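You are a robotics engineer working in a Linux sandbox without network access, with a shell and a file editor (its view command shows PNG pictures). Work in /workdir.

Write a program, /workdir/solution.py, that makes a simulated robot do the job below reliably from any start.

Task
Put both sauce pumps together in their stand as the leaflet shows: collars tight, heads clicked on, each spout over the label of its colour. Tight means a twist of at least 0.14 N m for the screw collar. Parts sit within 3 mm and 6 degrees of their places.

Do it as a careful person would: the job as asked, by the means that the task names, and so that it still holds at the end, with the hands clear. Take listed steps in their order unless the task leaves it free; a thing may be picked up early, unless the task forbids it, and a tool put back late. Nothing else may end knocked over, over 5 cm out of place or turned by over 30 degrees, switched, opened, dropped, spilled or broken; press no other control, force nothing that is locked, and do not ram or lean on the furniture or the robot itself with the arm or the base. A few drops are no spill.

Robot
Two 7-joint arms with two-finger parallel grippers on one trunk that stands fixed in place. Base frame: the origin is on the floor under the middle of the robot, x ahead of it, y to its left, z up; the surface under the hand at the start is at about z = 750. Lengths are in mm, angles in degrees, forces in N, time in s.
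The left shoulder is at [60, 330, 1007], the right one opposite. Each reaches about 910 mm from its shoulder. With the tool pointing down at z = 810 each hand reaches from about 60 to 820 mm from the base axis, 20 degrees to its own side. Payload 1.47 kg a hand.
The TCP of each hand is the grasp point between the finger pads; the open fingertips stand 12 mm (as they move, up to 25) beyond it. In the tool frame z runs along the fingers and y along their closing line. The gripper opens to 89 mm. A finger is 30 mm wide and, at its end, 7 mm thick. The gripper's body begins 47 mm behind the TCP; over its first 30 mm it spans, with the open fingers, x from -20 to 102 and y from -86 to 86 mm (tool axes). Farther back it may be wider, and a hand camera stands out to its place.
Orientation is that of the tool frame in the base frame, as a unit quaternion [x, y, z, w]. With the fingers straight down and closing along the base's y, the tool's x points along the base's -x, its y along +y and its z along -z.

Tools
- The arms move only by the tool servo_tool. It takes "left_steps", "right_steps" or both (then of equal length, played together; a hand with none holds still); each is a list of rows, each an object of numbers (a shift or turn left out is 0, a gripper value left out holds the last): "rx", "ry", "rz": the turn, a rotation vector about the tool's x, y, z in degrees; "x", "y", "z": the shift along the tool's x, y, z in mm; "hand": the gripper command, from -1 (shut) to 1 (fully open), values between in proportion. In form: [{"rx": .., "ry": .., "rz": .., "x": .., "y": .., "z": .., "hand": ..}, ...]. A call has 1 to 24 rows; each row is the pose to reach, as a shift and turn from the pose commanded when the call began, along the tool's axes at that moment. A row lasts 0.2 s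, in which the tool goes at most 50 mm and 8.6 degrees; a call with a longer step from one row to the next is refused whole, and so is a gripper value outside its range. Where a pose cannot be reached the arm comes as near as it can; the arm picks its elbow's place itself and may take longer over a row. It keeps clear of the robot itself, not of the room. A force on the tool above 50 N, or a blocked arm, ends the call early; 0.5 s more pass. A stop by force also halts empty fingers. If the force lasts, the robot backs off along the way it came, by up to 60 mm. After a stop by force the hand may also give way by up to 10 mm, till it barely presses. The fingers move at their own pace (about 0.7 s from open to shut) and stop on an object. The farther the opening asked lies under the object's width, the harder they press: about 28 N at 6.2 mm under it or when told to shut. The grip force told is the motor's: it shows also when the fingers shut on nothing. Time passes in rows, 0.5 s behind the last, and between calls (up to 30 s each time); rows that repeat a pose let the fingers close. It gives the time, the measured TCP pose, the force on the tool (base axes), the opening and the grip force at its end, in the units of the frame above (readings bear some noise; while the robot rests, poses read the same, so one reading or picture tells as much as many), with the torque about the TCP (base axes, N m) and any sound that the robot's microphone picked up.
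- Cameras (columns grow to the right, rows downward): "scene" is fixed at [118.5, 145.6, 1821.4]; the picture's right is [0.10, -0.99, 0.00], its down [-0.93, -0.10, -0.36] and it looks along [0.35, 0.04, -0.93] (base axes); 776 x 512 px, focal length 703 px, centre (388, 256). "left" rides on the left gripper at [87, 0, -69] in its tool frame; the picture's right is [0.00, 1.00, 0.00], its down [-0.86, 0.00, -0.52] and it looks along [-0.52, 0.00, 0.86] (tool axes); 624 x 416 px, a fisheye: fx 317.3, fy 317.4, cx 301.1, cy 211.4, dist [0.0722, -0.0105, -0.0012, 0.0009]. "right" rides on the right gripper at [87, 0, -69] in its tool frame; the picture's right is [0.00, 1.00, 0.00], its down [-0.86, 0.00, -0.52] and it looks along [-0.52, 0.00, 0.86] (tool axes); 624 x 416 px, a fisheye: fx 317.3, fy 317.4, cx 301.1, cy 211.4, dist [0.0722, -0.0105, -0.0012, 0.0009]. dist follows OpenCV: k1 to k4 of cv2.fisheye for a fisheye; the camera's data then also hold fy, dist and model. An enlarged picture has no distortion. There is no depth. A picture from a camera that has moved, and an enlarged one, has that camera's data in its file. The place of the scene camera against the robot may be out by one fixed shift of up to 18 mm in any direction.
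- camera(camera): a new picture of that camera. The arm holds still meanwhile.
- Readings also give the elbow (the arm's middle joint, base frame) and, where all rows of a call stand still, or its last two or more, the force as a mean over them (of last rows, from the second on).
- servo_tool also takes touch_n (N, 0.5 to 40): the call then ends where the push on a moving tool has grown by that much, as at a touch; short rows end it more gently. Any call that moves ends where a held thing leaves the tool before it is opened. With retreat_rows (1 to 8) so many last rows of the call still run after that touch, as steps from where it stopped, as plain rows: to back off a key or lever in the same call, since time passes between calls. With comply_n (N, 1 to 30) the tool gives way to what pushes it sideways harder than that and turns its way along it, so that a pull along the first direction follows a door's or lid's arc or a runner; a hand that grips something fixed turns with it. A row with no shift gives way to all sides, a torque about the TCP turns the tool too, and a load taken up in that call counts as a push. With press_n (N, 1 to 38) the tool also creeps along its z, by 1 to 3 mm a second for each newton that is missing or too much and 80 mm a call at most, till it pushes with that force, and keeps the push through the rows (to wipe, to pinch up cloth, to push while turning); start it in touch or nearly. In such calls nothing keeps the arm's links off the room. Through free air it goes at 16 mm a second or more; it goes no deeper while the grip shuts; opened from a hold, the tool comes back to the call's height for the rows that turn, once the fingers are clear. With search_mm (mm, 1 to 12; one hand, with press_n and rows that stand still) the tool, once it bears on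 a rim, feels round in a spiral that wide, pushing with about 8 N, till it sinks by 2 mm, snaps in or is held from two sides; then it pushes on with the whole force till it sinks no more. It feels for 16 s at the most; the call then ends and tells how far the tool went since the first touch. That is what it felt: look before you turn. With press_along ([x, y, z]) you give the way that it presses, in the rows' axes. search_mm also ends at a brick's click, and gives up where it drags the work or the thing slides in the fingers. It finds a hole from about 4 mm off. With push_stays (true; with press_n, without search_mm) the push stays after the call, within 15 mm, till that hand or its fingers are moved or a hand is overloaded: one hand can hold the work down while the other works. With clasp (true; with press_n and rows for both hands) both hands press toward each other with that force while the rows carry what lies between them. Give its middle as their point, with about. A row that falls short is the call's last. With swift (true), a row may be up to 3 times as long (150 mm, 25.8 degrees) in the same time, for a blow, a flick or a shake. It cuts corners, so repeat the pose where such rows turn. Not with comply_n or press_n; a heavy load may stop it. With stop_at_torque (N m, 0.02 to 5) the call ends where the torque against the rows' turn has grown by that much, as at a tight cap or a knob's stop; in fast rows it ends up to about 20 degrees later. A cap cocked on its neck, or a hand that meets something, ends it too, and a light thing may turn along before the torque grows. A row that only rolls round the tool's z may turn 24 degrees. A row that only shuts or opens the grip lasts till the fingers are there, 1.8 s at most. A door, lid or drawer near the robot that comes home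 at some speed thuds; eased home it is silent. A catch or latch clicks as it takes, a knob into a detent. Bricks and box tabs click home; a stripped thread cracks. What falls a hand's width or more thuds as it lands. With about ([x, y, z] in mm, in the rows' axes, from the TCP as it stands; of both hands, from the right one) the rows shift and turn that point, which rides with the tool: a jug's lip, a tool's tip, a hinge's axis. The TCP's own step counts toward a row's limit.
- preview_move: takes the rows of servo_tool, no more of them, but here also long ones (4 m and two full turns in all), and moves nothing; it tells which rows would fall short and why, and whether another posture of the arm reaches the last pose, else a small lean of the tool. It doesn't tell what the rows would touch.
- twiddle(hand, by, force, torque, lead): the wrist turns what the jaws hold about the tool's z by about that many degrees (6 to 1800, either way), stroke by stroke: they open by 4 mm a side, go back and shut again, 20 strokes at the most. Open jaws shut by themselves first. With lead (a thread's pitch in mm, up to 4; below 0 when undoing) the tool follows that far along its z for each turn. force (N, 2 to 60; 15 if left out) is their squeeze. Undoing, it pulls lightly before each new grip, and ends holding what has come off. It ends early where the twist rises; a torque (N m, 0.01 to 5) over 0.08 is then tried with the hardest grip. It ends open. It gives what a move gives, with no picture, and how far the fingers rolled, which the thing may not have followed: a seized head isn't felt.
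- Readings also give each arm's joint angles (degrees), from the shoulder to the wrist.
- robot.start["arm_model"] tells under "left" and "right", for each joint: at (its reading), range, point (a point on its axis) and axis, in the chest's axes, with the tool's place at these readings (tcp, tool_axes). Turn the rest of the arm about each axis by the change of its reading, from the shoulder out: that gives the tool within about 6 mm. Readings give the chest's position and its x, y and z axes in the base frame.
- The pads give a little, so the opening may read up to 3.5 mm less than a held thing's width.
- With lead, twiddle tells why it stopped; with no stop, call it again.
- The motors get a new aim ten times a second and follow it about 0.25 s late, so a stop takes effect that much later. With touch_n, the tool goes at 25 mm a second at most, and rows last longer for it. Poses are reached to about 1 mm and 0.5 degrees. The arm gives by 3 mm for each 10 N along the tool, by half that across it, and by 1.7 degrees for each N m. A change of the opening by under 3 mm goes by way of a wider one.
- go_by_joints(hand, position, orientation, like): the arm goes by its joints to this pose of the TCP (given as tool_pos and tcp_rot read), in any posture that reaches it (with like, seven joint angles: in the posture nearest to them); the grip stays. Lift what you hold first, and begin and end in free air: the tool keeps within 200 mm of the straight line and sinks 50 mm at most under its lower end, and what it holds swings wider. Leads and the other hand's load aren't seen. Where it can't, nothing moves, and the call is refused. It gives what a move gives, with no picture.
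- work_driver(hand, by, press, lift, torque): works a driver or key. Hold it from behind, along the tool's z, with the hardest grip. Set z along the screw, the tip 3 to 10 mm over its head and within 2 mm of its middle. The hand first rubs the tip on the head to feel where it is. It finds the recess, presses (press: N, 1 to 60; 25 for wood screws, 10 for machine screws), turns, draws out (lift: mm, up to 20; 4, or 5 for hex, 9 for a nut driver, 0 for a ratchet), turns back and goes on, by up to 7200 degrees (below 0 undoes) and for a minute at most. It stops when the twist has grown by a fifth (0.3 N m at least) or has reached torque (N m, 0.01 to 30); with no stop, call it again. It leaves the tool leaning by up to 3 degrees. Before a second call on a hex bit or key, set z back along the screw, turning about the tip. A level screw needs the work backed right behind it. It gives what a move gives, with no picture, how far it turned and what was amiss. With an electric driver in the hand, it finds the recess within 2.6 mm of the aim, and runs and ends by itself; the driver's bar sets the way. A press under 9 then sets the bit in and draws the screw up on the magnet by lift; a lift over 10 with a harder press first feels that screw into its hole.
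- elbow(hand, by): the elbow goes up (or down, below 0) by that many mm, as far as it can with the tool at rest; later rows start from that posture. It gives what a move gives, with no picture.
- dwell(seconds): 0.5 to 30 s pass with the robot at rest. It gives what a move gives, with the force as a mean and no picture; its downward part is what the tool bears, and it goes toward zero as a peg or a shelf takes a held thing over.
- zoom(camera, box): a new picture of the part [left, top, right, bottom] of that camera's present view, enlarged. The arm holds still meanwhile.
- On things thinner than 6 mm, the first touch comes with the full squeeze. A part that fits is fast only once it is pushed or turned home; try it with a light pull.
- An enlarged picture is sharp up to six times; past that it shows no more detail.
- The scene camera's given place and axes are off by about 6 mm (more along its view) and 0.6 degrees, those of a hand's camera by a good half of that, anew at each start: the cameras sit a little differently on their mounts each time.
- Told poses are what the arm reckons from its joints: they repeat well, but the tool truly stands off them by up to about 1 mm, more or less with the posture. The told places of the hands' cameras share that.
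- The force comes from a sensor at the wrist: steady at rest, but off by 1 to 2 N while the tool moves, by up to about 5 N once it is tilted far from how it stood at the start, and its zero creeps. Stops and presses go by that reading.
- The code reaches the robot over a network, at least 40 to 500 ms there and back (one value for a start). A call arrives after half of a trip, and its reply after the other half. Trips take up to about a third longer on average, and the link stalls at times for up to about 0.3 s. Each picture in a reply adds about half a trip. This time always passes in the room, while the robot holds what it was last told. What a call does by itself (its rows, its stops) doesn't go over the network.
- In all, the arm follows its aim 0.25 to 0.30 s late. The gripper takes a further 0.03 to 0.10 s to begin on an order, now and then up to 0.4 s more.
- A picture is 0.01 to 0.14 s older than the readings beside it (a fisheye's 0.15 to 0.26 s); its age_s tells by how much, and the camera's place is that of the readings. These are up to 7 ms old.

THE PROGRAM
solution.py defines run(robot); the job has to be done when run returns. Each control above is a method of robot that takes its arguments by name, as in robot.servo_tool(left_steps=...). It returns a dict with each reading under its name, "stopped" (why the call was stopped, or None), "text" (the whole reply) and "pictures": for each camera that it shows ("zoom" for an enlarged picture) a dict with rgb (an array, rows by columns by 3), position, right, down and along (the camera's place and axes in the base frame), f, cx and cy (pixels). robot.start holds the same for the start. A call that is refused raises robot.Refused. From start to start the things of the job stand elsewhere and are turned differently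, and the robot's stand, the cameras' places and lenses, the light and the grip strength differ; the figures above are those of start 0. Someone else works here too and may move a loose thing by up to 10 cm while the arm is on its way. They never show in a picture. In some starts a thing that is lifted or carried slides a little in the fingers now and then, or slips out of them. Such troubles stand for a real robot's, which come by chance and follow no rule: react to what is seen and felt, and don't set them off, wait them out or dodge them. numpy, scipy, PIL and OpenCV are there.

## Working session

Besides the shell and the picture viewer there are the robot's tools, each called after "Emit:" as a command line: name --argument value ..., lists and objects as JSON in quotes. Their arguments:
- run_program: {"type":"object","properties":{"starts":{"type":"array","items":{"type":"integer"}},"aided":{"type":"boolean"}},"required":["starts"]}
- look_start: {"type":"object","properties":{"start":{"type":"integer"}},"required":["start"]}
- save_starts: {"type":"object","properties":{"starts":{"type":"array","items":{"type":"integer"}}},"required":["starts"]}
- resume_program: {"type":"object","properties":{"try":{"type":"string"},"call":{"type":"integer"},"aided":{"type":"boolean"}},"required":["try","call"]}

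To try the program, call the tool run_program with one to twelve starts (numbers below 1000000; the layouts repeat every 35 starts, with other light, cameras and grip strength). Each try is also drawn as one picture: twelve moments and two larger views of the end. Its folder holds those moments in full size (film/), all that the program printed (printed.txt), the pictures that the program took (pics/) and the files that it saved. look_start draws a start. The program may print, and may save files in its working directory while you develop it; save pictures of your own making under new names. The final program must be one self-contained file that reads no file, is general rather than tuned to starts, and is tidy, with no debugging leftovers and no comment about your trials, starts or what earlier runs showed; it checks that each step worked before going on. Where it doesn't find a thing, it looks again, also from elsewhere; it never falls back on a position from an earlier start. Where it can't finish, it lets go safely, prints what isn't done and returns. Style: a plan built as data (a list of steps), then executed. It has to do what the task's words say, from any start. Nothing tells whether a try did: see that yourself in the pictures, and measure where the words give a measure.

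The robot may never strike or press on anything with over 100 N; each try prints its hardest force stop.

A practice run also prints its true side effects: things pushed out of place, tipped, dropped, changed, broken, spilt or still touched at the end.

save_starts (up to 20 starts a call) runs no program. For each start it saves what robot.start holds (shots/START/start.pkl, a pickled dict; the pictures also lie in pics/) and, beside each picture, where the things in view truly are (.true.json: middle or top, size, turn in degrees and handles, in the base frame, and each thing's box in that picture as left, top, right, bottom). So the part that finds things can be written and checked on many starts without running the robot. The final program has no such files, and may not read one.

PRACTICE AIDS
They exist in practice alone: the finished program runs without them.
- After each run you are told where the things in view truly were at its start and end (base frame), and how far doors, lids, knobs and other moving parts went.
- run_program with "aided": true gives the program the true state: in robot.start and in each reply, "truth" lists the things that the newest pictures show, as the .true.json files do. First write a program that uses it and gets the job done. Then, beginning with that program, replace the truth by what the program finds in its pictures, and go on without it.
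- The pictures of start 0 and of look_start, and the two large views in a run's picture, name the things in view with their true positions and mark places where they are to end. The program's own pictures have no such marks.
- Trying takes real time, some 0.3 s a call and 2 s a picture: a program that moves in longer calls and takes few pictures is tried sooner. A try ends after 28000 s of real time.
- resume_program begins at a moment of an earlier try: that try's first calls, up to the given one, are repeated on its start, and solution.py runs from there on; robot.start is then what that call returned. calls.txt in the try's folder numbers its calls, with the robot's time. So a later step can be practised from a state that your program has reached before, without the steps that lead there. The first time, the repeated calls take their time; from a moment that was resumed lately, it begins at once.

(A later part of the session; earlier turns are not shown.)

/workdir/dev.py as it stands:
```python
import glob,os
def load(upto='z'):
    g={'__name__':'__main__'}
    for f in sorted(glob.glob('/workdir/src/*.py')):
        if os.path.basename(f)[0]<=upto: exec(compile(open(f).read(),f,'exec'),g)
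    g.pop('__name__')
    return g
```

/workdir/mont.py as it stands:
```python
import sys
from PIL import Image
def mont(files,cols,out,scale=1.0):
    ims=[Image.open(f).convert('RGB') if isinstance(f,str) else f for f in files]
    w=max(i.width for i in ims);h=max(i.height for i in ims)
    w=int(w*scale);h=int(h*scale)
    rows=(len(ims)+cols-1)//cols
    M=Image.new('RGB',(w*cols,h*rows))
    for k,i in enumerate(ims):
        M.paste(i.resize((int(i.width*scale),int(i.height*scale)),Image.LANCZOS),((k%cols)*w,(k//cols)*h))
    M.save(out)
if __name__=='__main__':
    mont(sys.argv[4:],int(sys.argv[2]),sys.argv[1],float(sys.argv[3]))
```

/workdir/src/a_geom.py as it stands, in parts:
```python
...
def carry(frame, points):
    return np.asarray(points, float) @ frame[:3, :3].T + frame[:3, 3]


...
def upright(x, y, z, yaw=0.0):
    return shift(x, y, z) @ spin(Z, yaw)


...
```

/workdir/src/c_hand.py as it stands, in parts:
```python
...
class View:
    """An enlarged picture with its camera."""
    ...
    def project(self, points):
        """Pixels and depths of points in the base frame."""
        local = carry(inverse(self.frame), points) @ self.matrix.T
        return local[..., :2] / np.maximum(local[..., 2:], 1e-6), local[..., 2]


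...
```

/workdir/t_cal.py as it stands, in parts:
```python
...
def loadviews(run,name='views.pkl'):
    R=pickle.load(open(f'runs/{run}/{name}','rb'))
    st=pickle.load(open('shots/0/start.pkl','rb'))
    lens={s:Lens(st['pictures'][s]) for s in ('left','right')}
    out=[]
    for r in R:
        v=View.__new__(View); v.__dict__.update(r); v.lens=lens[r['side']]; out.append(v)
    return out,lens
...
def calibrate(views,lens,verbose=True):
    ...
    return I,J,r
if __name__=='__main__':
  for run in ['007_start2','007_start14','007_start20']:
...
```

View /workdir/v/a.png

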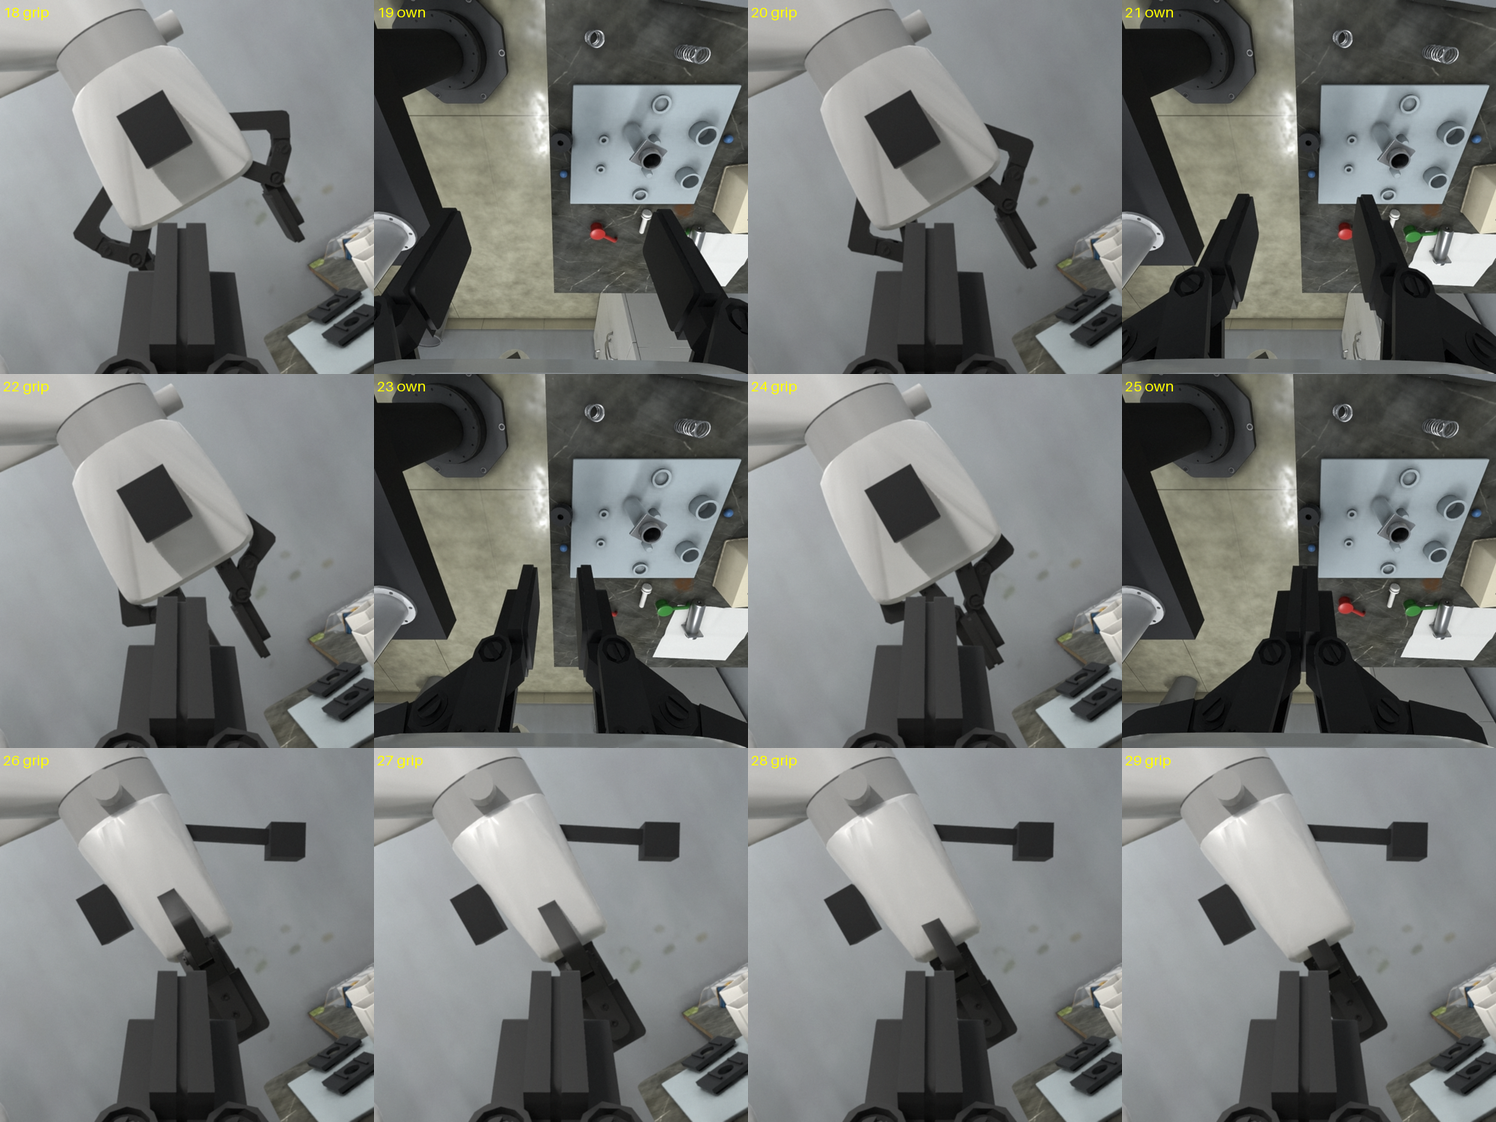

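View /workdir/v/b.png

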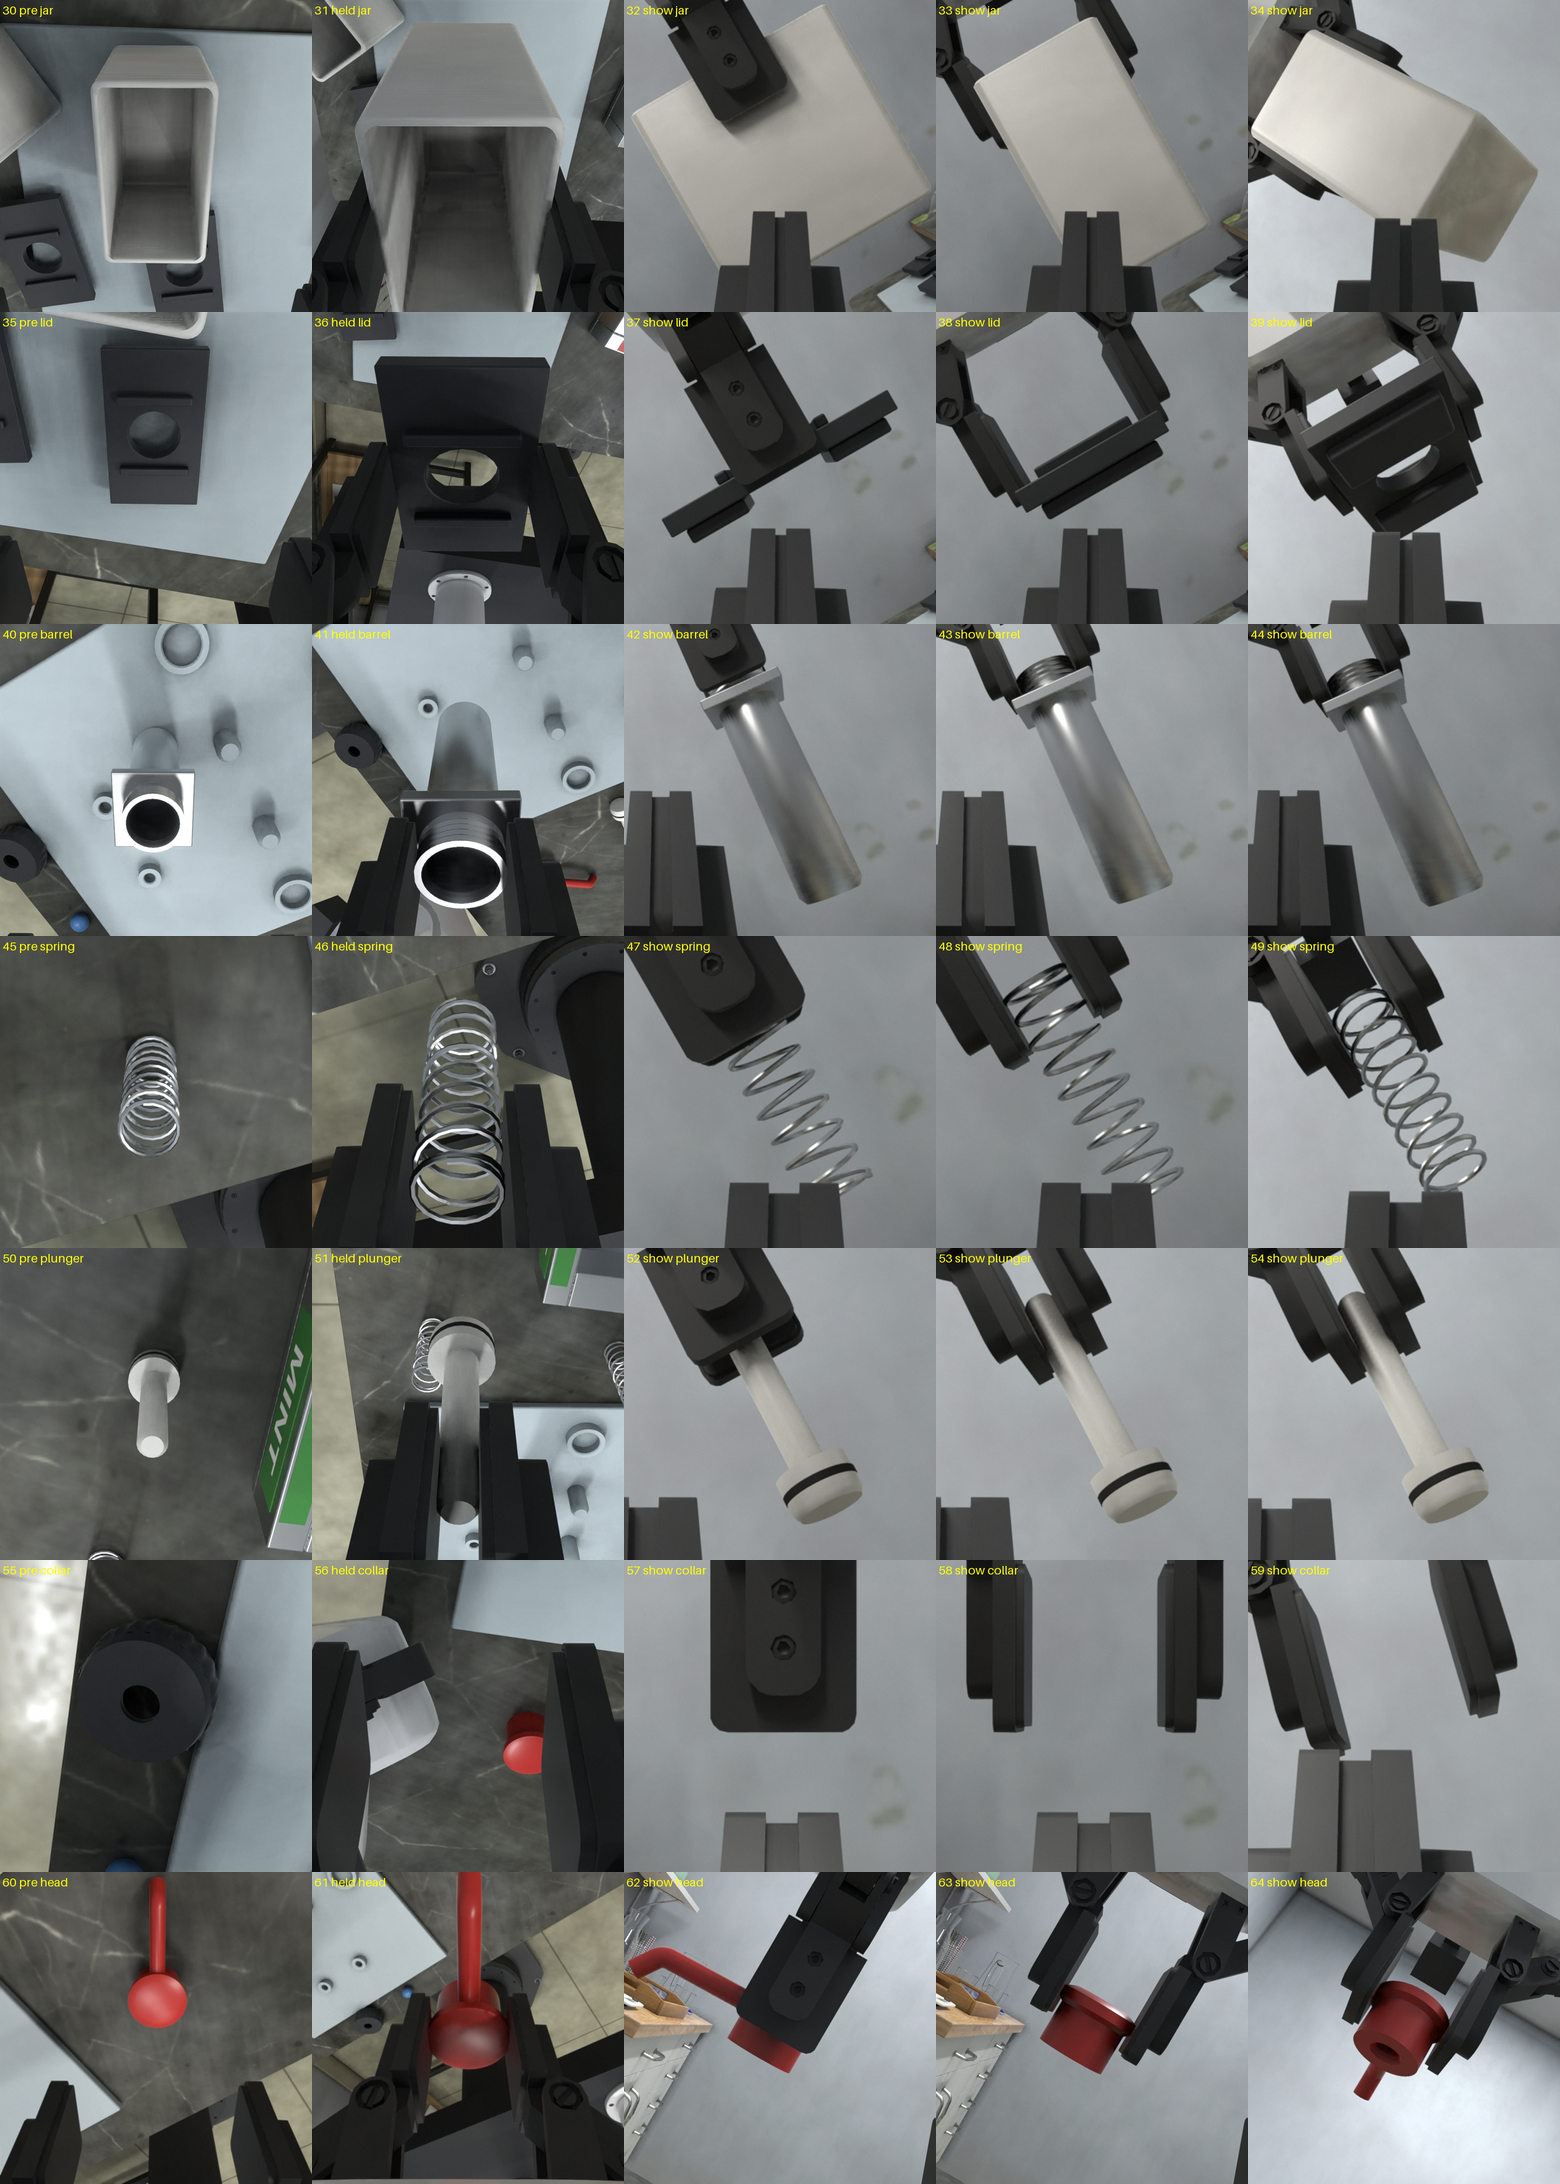

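```bash
cd /workdir
cat > t_meas.py <<'E'
from t_cal import *
from PIL import Image
from mont import mont
V,lens=loadviews('009_start2')
for s in lens: calibrate([v for v in V if v.side==s and v.tag=='survey'],lens[s])
def rect(v,frame,ax,rng,s,off=0,grid=10,gain=1.0):
    (a0,a1),(b0,b1)=rng
    A,B=np.meshgrid(np.arange(a0,a1,1/s),np.arange(b0,b1,1/s))
    P=np.zeros(A.shape+(3,))+off; P[...,ax[0]]=A; P[...,ax[1]]=B
    px,_=v.project(carry(frame,P))
    im=cv2.remap(v.rgb,px[...,0].astype('f4'),px[...,1].astype('f4'),cv2.INTER_CUBIC)
    im=(255*(im/255.)**(1/gain)).astype('u1'); o=im.copy()
    for a in range(-300,1200,grid):
        if a0<a<a1: x=int(round((a-a0)*s)); cv2.line(o,(x,0),(x,9999),(0,255,255),1); cv2.putText(im,str(a),(x+1,10),0,.35,(255,255,0))
        if b0<a<b1: y=int(round((a-b0)*s)); cv2.line(o,(0,y),(9999,y),(0,255,255),1); cv2.putText(im,str(a),(0,y-1),0,.35,(255,255,0))
    return Image.fromarray(cv2.addWeighted(im,.75,o,.25,0))
if __name__=='__main__':
    ims=[rect(V[k],V[k].other,ax,((-150,150),(-190,40)),3,grid=20,gain=1.5) for k,ax in ((18,(1,2)),(20,(1,2)),(24,(1,2)),(26,(0,2)))]
    mont(ims,2,'v/a.png')
    ims=[rect(V[k],V[k].other,ax,r,s,off,gain=1.6) for k,ax,r,s,off in ((37,(0,2),((-52,52),(-10,45)),9,0),(38,(1,2),((-52,52),(-10,45)),9,0),(62,(0,2),((-30,74),(-10,45)),9,0),(63,(1,2),((-52,52),(-10,45)),9,0))]
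    mont(ims,2,'v/b.png')
    ims=[rect(V[k],V[k].other,ax,r,s,off,gain=1.3) for k,ax,r,s,off in ((43,(1,2),((-25,25),(0,125)),9,0),(48,(1,2),((-25,25),(0,125)),9,0),(53,(1,2),((-25,25),(0,125)),9,0),(58,(1,2),((-10,40),(-60,65)),9,0))]
    mont(ims,4,'v/c.png')
E
python3 t_meas.py
```

```text
241 [ 2.47 -0.61  3.86 -0.07 -0.28 -0.29] before 1.06 after 0.14 0.31 in tool [-1.47  2.47  3.62]
253 [ 2.45 -0.61  3.89 -0.07 -0.28 -0.3 ] before 1.08 after 0.11 0.24 in tool [-1.49  2.45  3.64]
463 [-0.75  1.34 -5.16  0.07  0.05 -0.25] before 1.76 after 0.11 0.3 in tool [ 1.52 -0.75 -5.11]
489 [-0.72  1.3  -5.15  0.07  0.04 -0.26] before 1.75 after 0.09 0.28 in tool [ 1.55 -0.72 -5.08]
```

View /workdir/v/a.png

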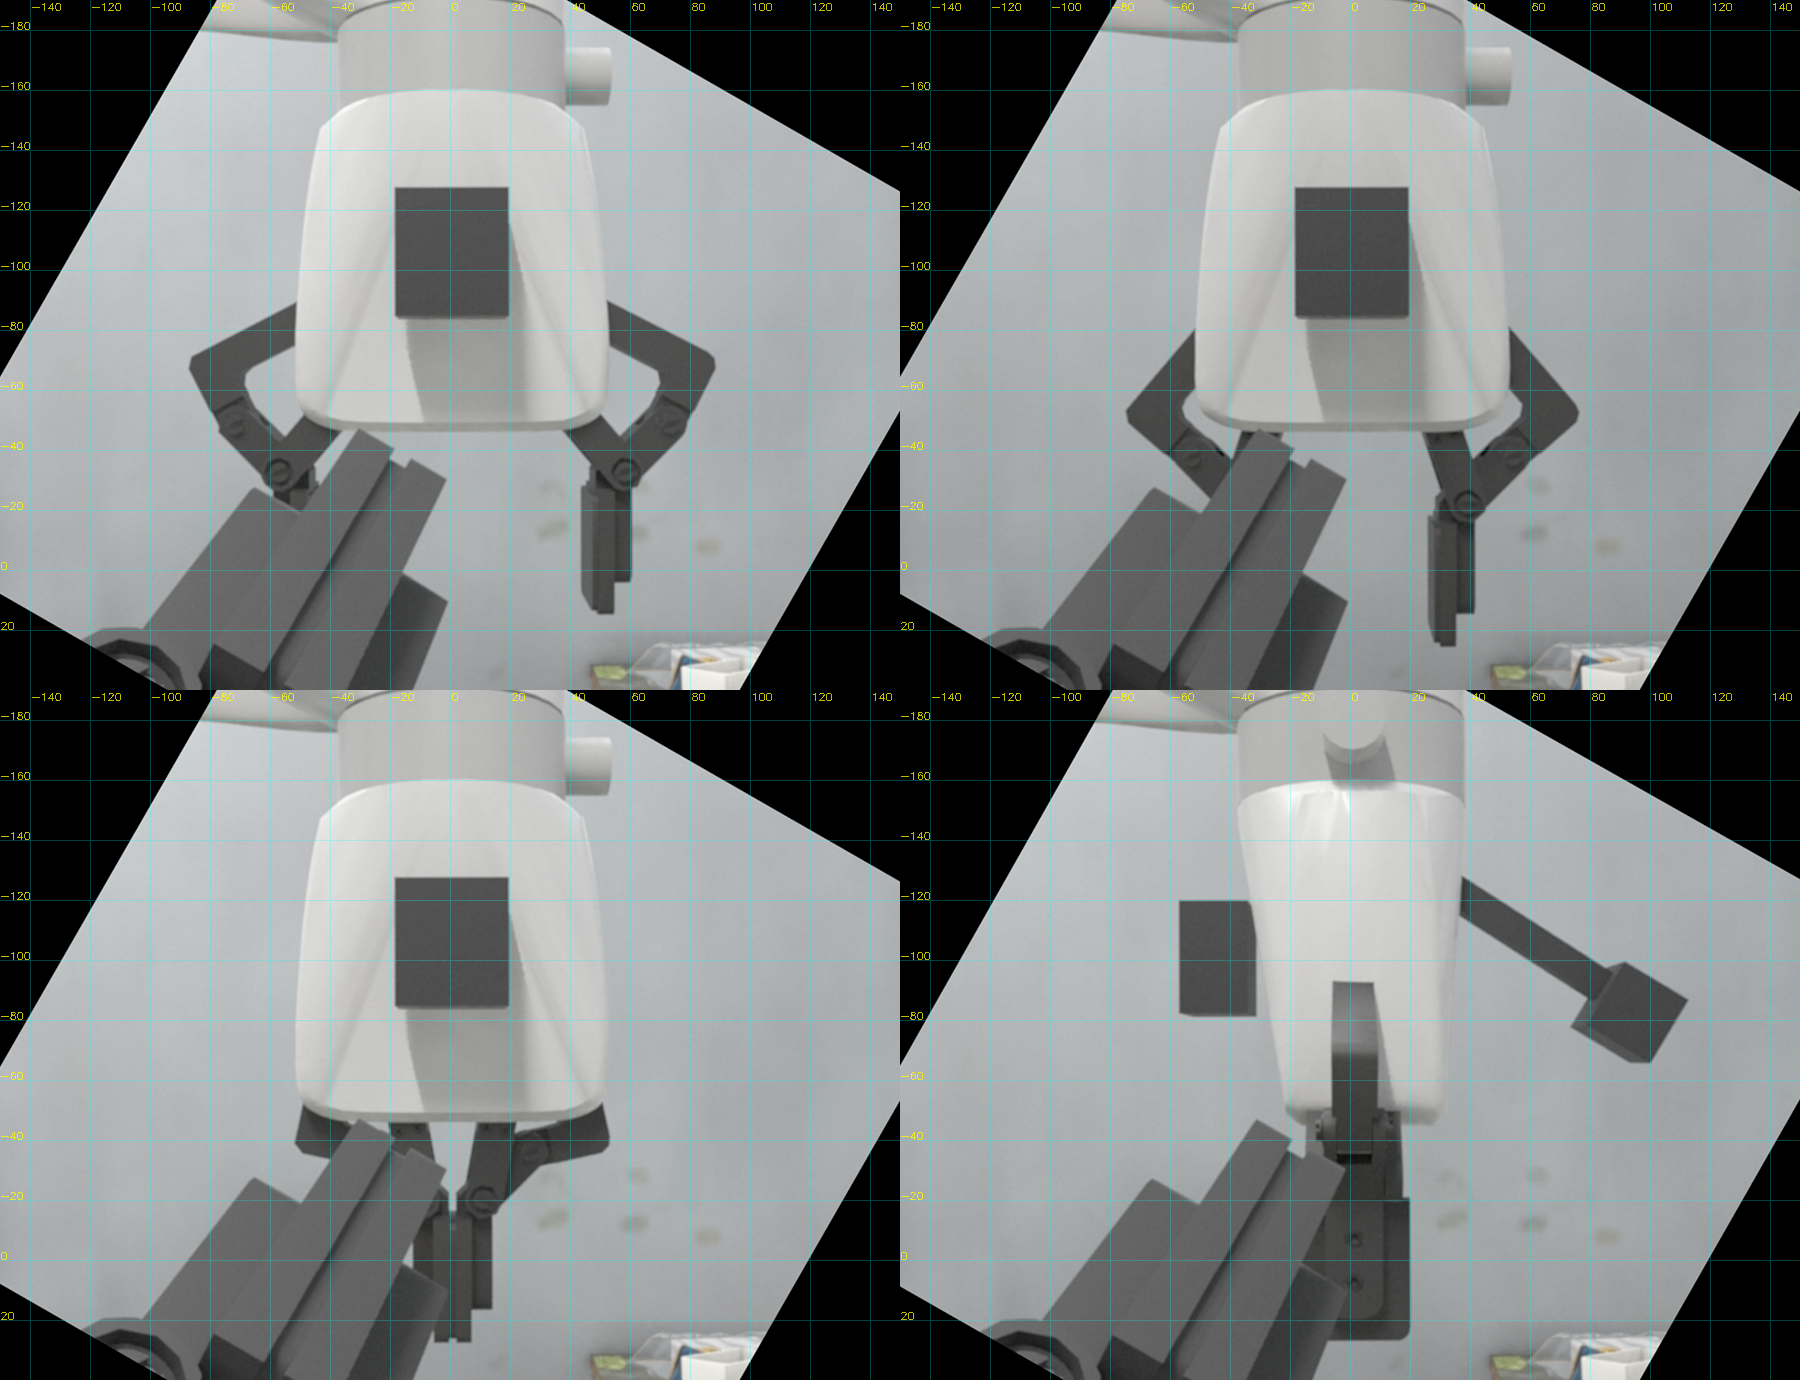

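View /workdir/v/b.png

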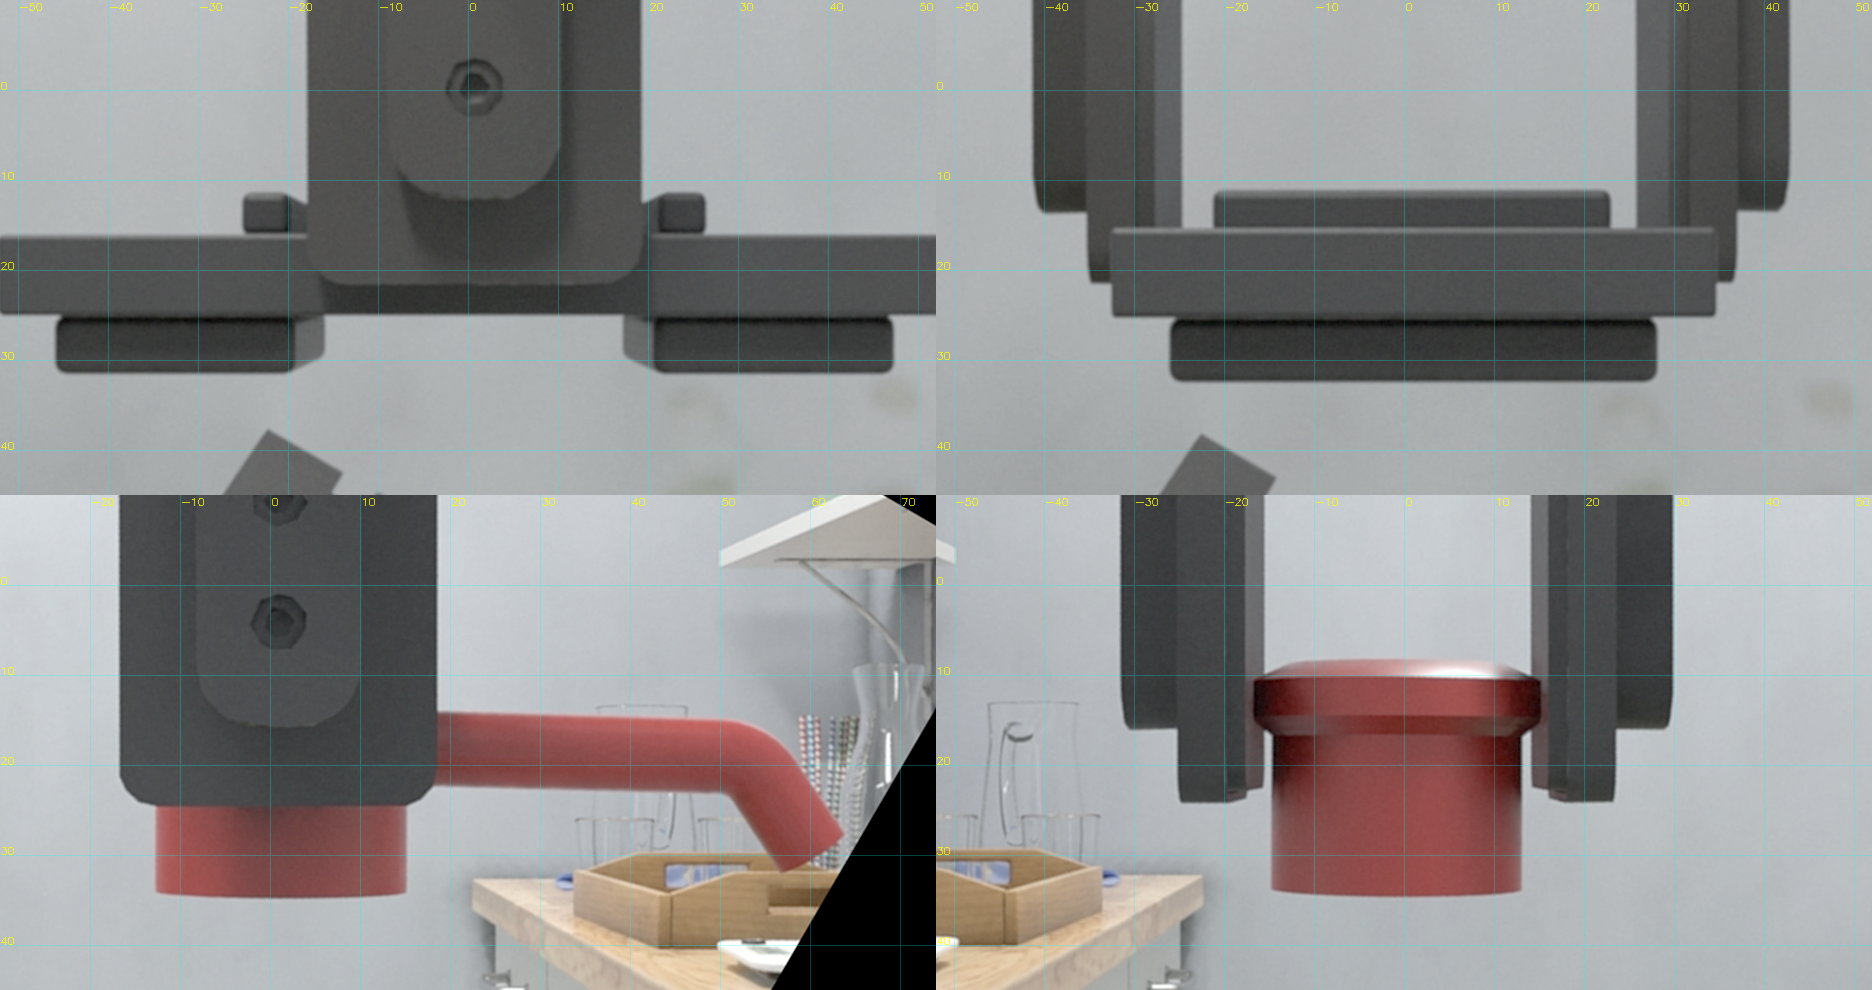

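View /workdir/v/c.png

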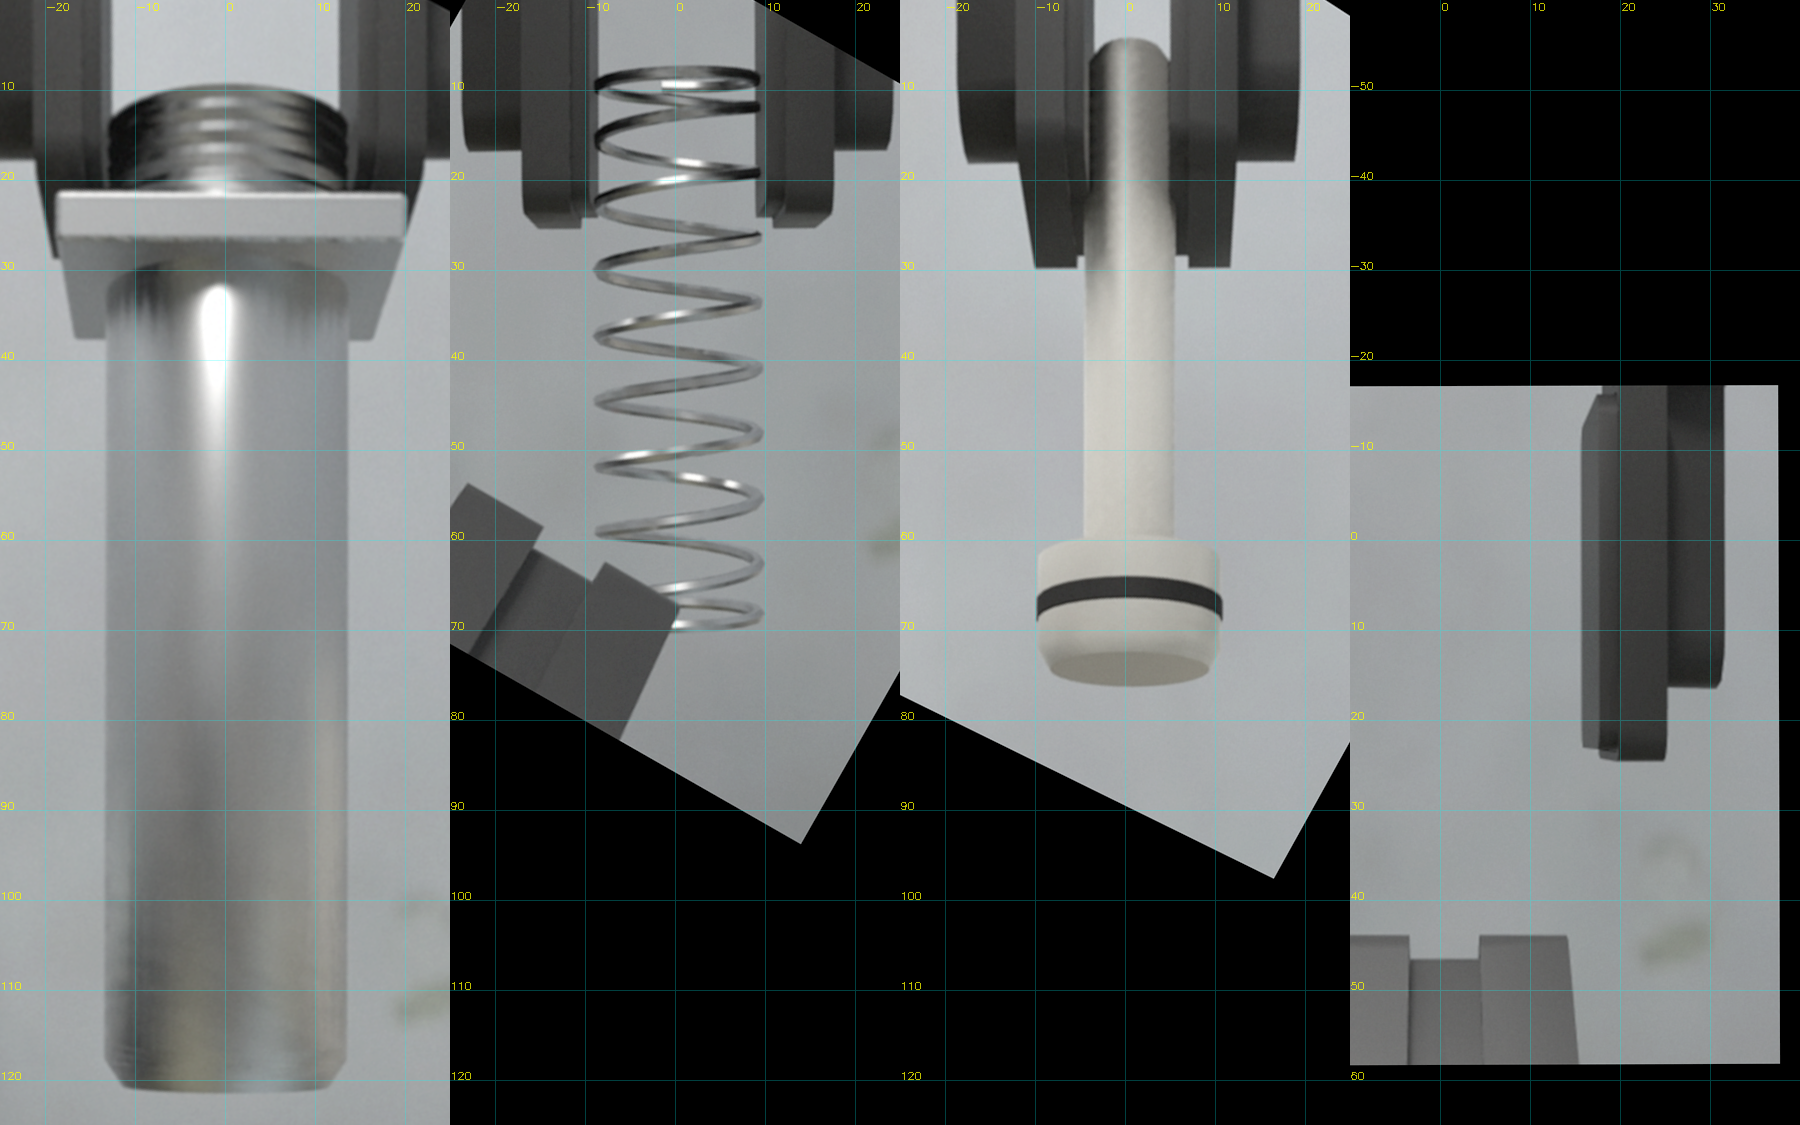

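```bash
cd /workdir
cat > t_m2.py <<'E'
from t_meas import *
import json
d=json.load(open('runs/006_start2/pics/005_zoom.json')); d['rgb']=np.array(Image.open('runs/006_start2/pics/005_zoom.png').convert('RGB'))
sv=View(d,lens['left'],None,0)
def F(x,y,z,yaw): return upright(x,y,z,yaw)
ims=[rect(V[30],F(703,465,846,-86),(1,0),((-52,52),(-30,30)),9),rect(V[35],F(593,436,772,-77),(1,0),((-52,52),(-30,30)),9,gain=1.8),
rect(V[40],F(590,-63,864,-28),(1,0),((-26,26),(-15,15)),18,grid=5),rect(V[40],F(590,-63,852,-28),(1,0),((-26,26),(-22,22)),12,grid=5),
rect(V[55],F(472,-83,770,-28),(1,0),((-26,26),(-22,22)),12,grid=5,gain=2)]
mont(ims,2,'v/a.png')
S=[v for v in V if v.tag=='survey' and v.side=='left']
ims=[rect(sv,F(656,205,798,-97),(0,1),((-100,100),(-70,70)),5),rect(S[3],F(656,205,798,-97),(0,1),((-100,100),(-70,70)),5)]
R=[v for v in V if v.tag=='survey' and v.side=='right']
ims+=[rect(R[5-4+1],F(605,-95,758,-90),(0,1),((-140,140),(-140,140)),3,grid=20),rect(R[3],F(605,-95,758,-90),(0,1),((-140,140),(-140,140)),3,grid=20)]
mont(ims,2,'v/b.png')
E
python3 t_m2.py >/dev/null
```

```text
(no output)
```

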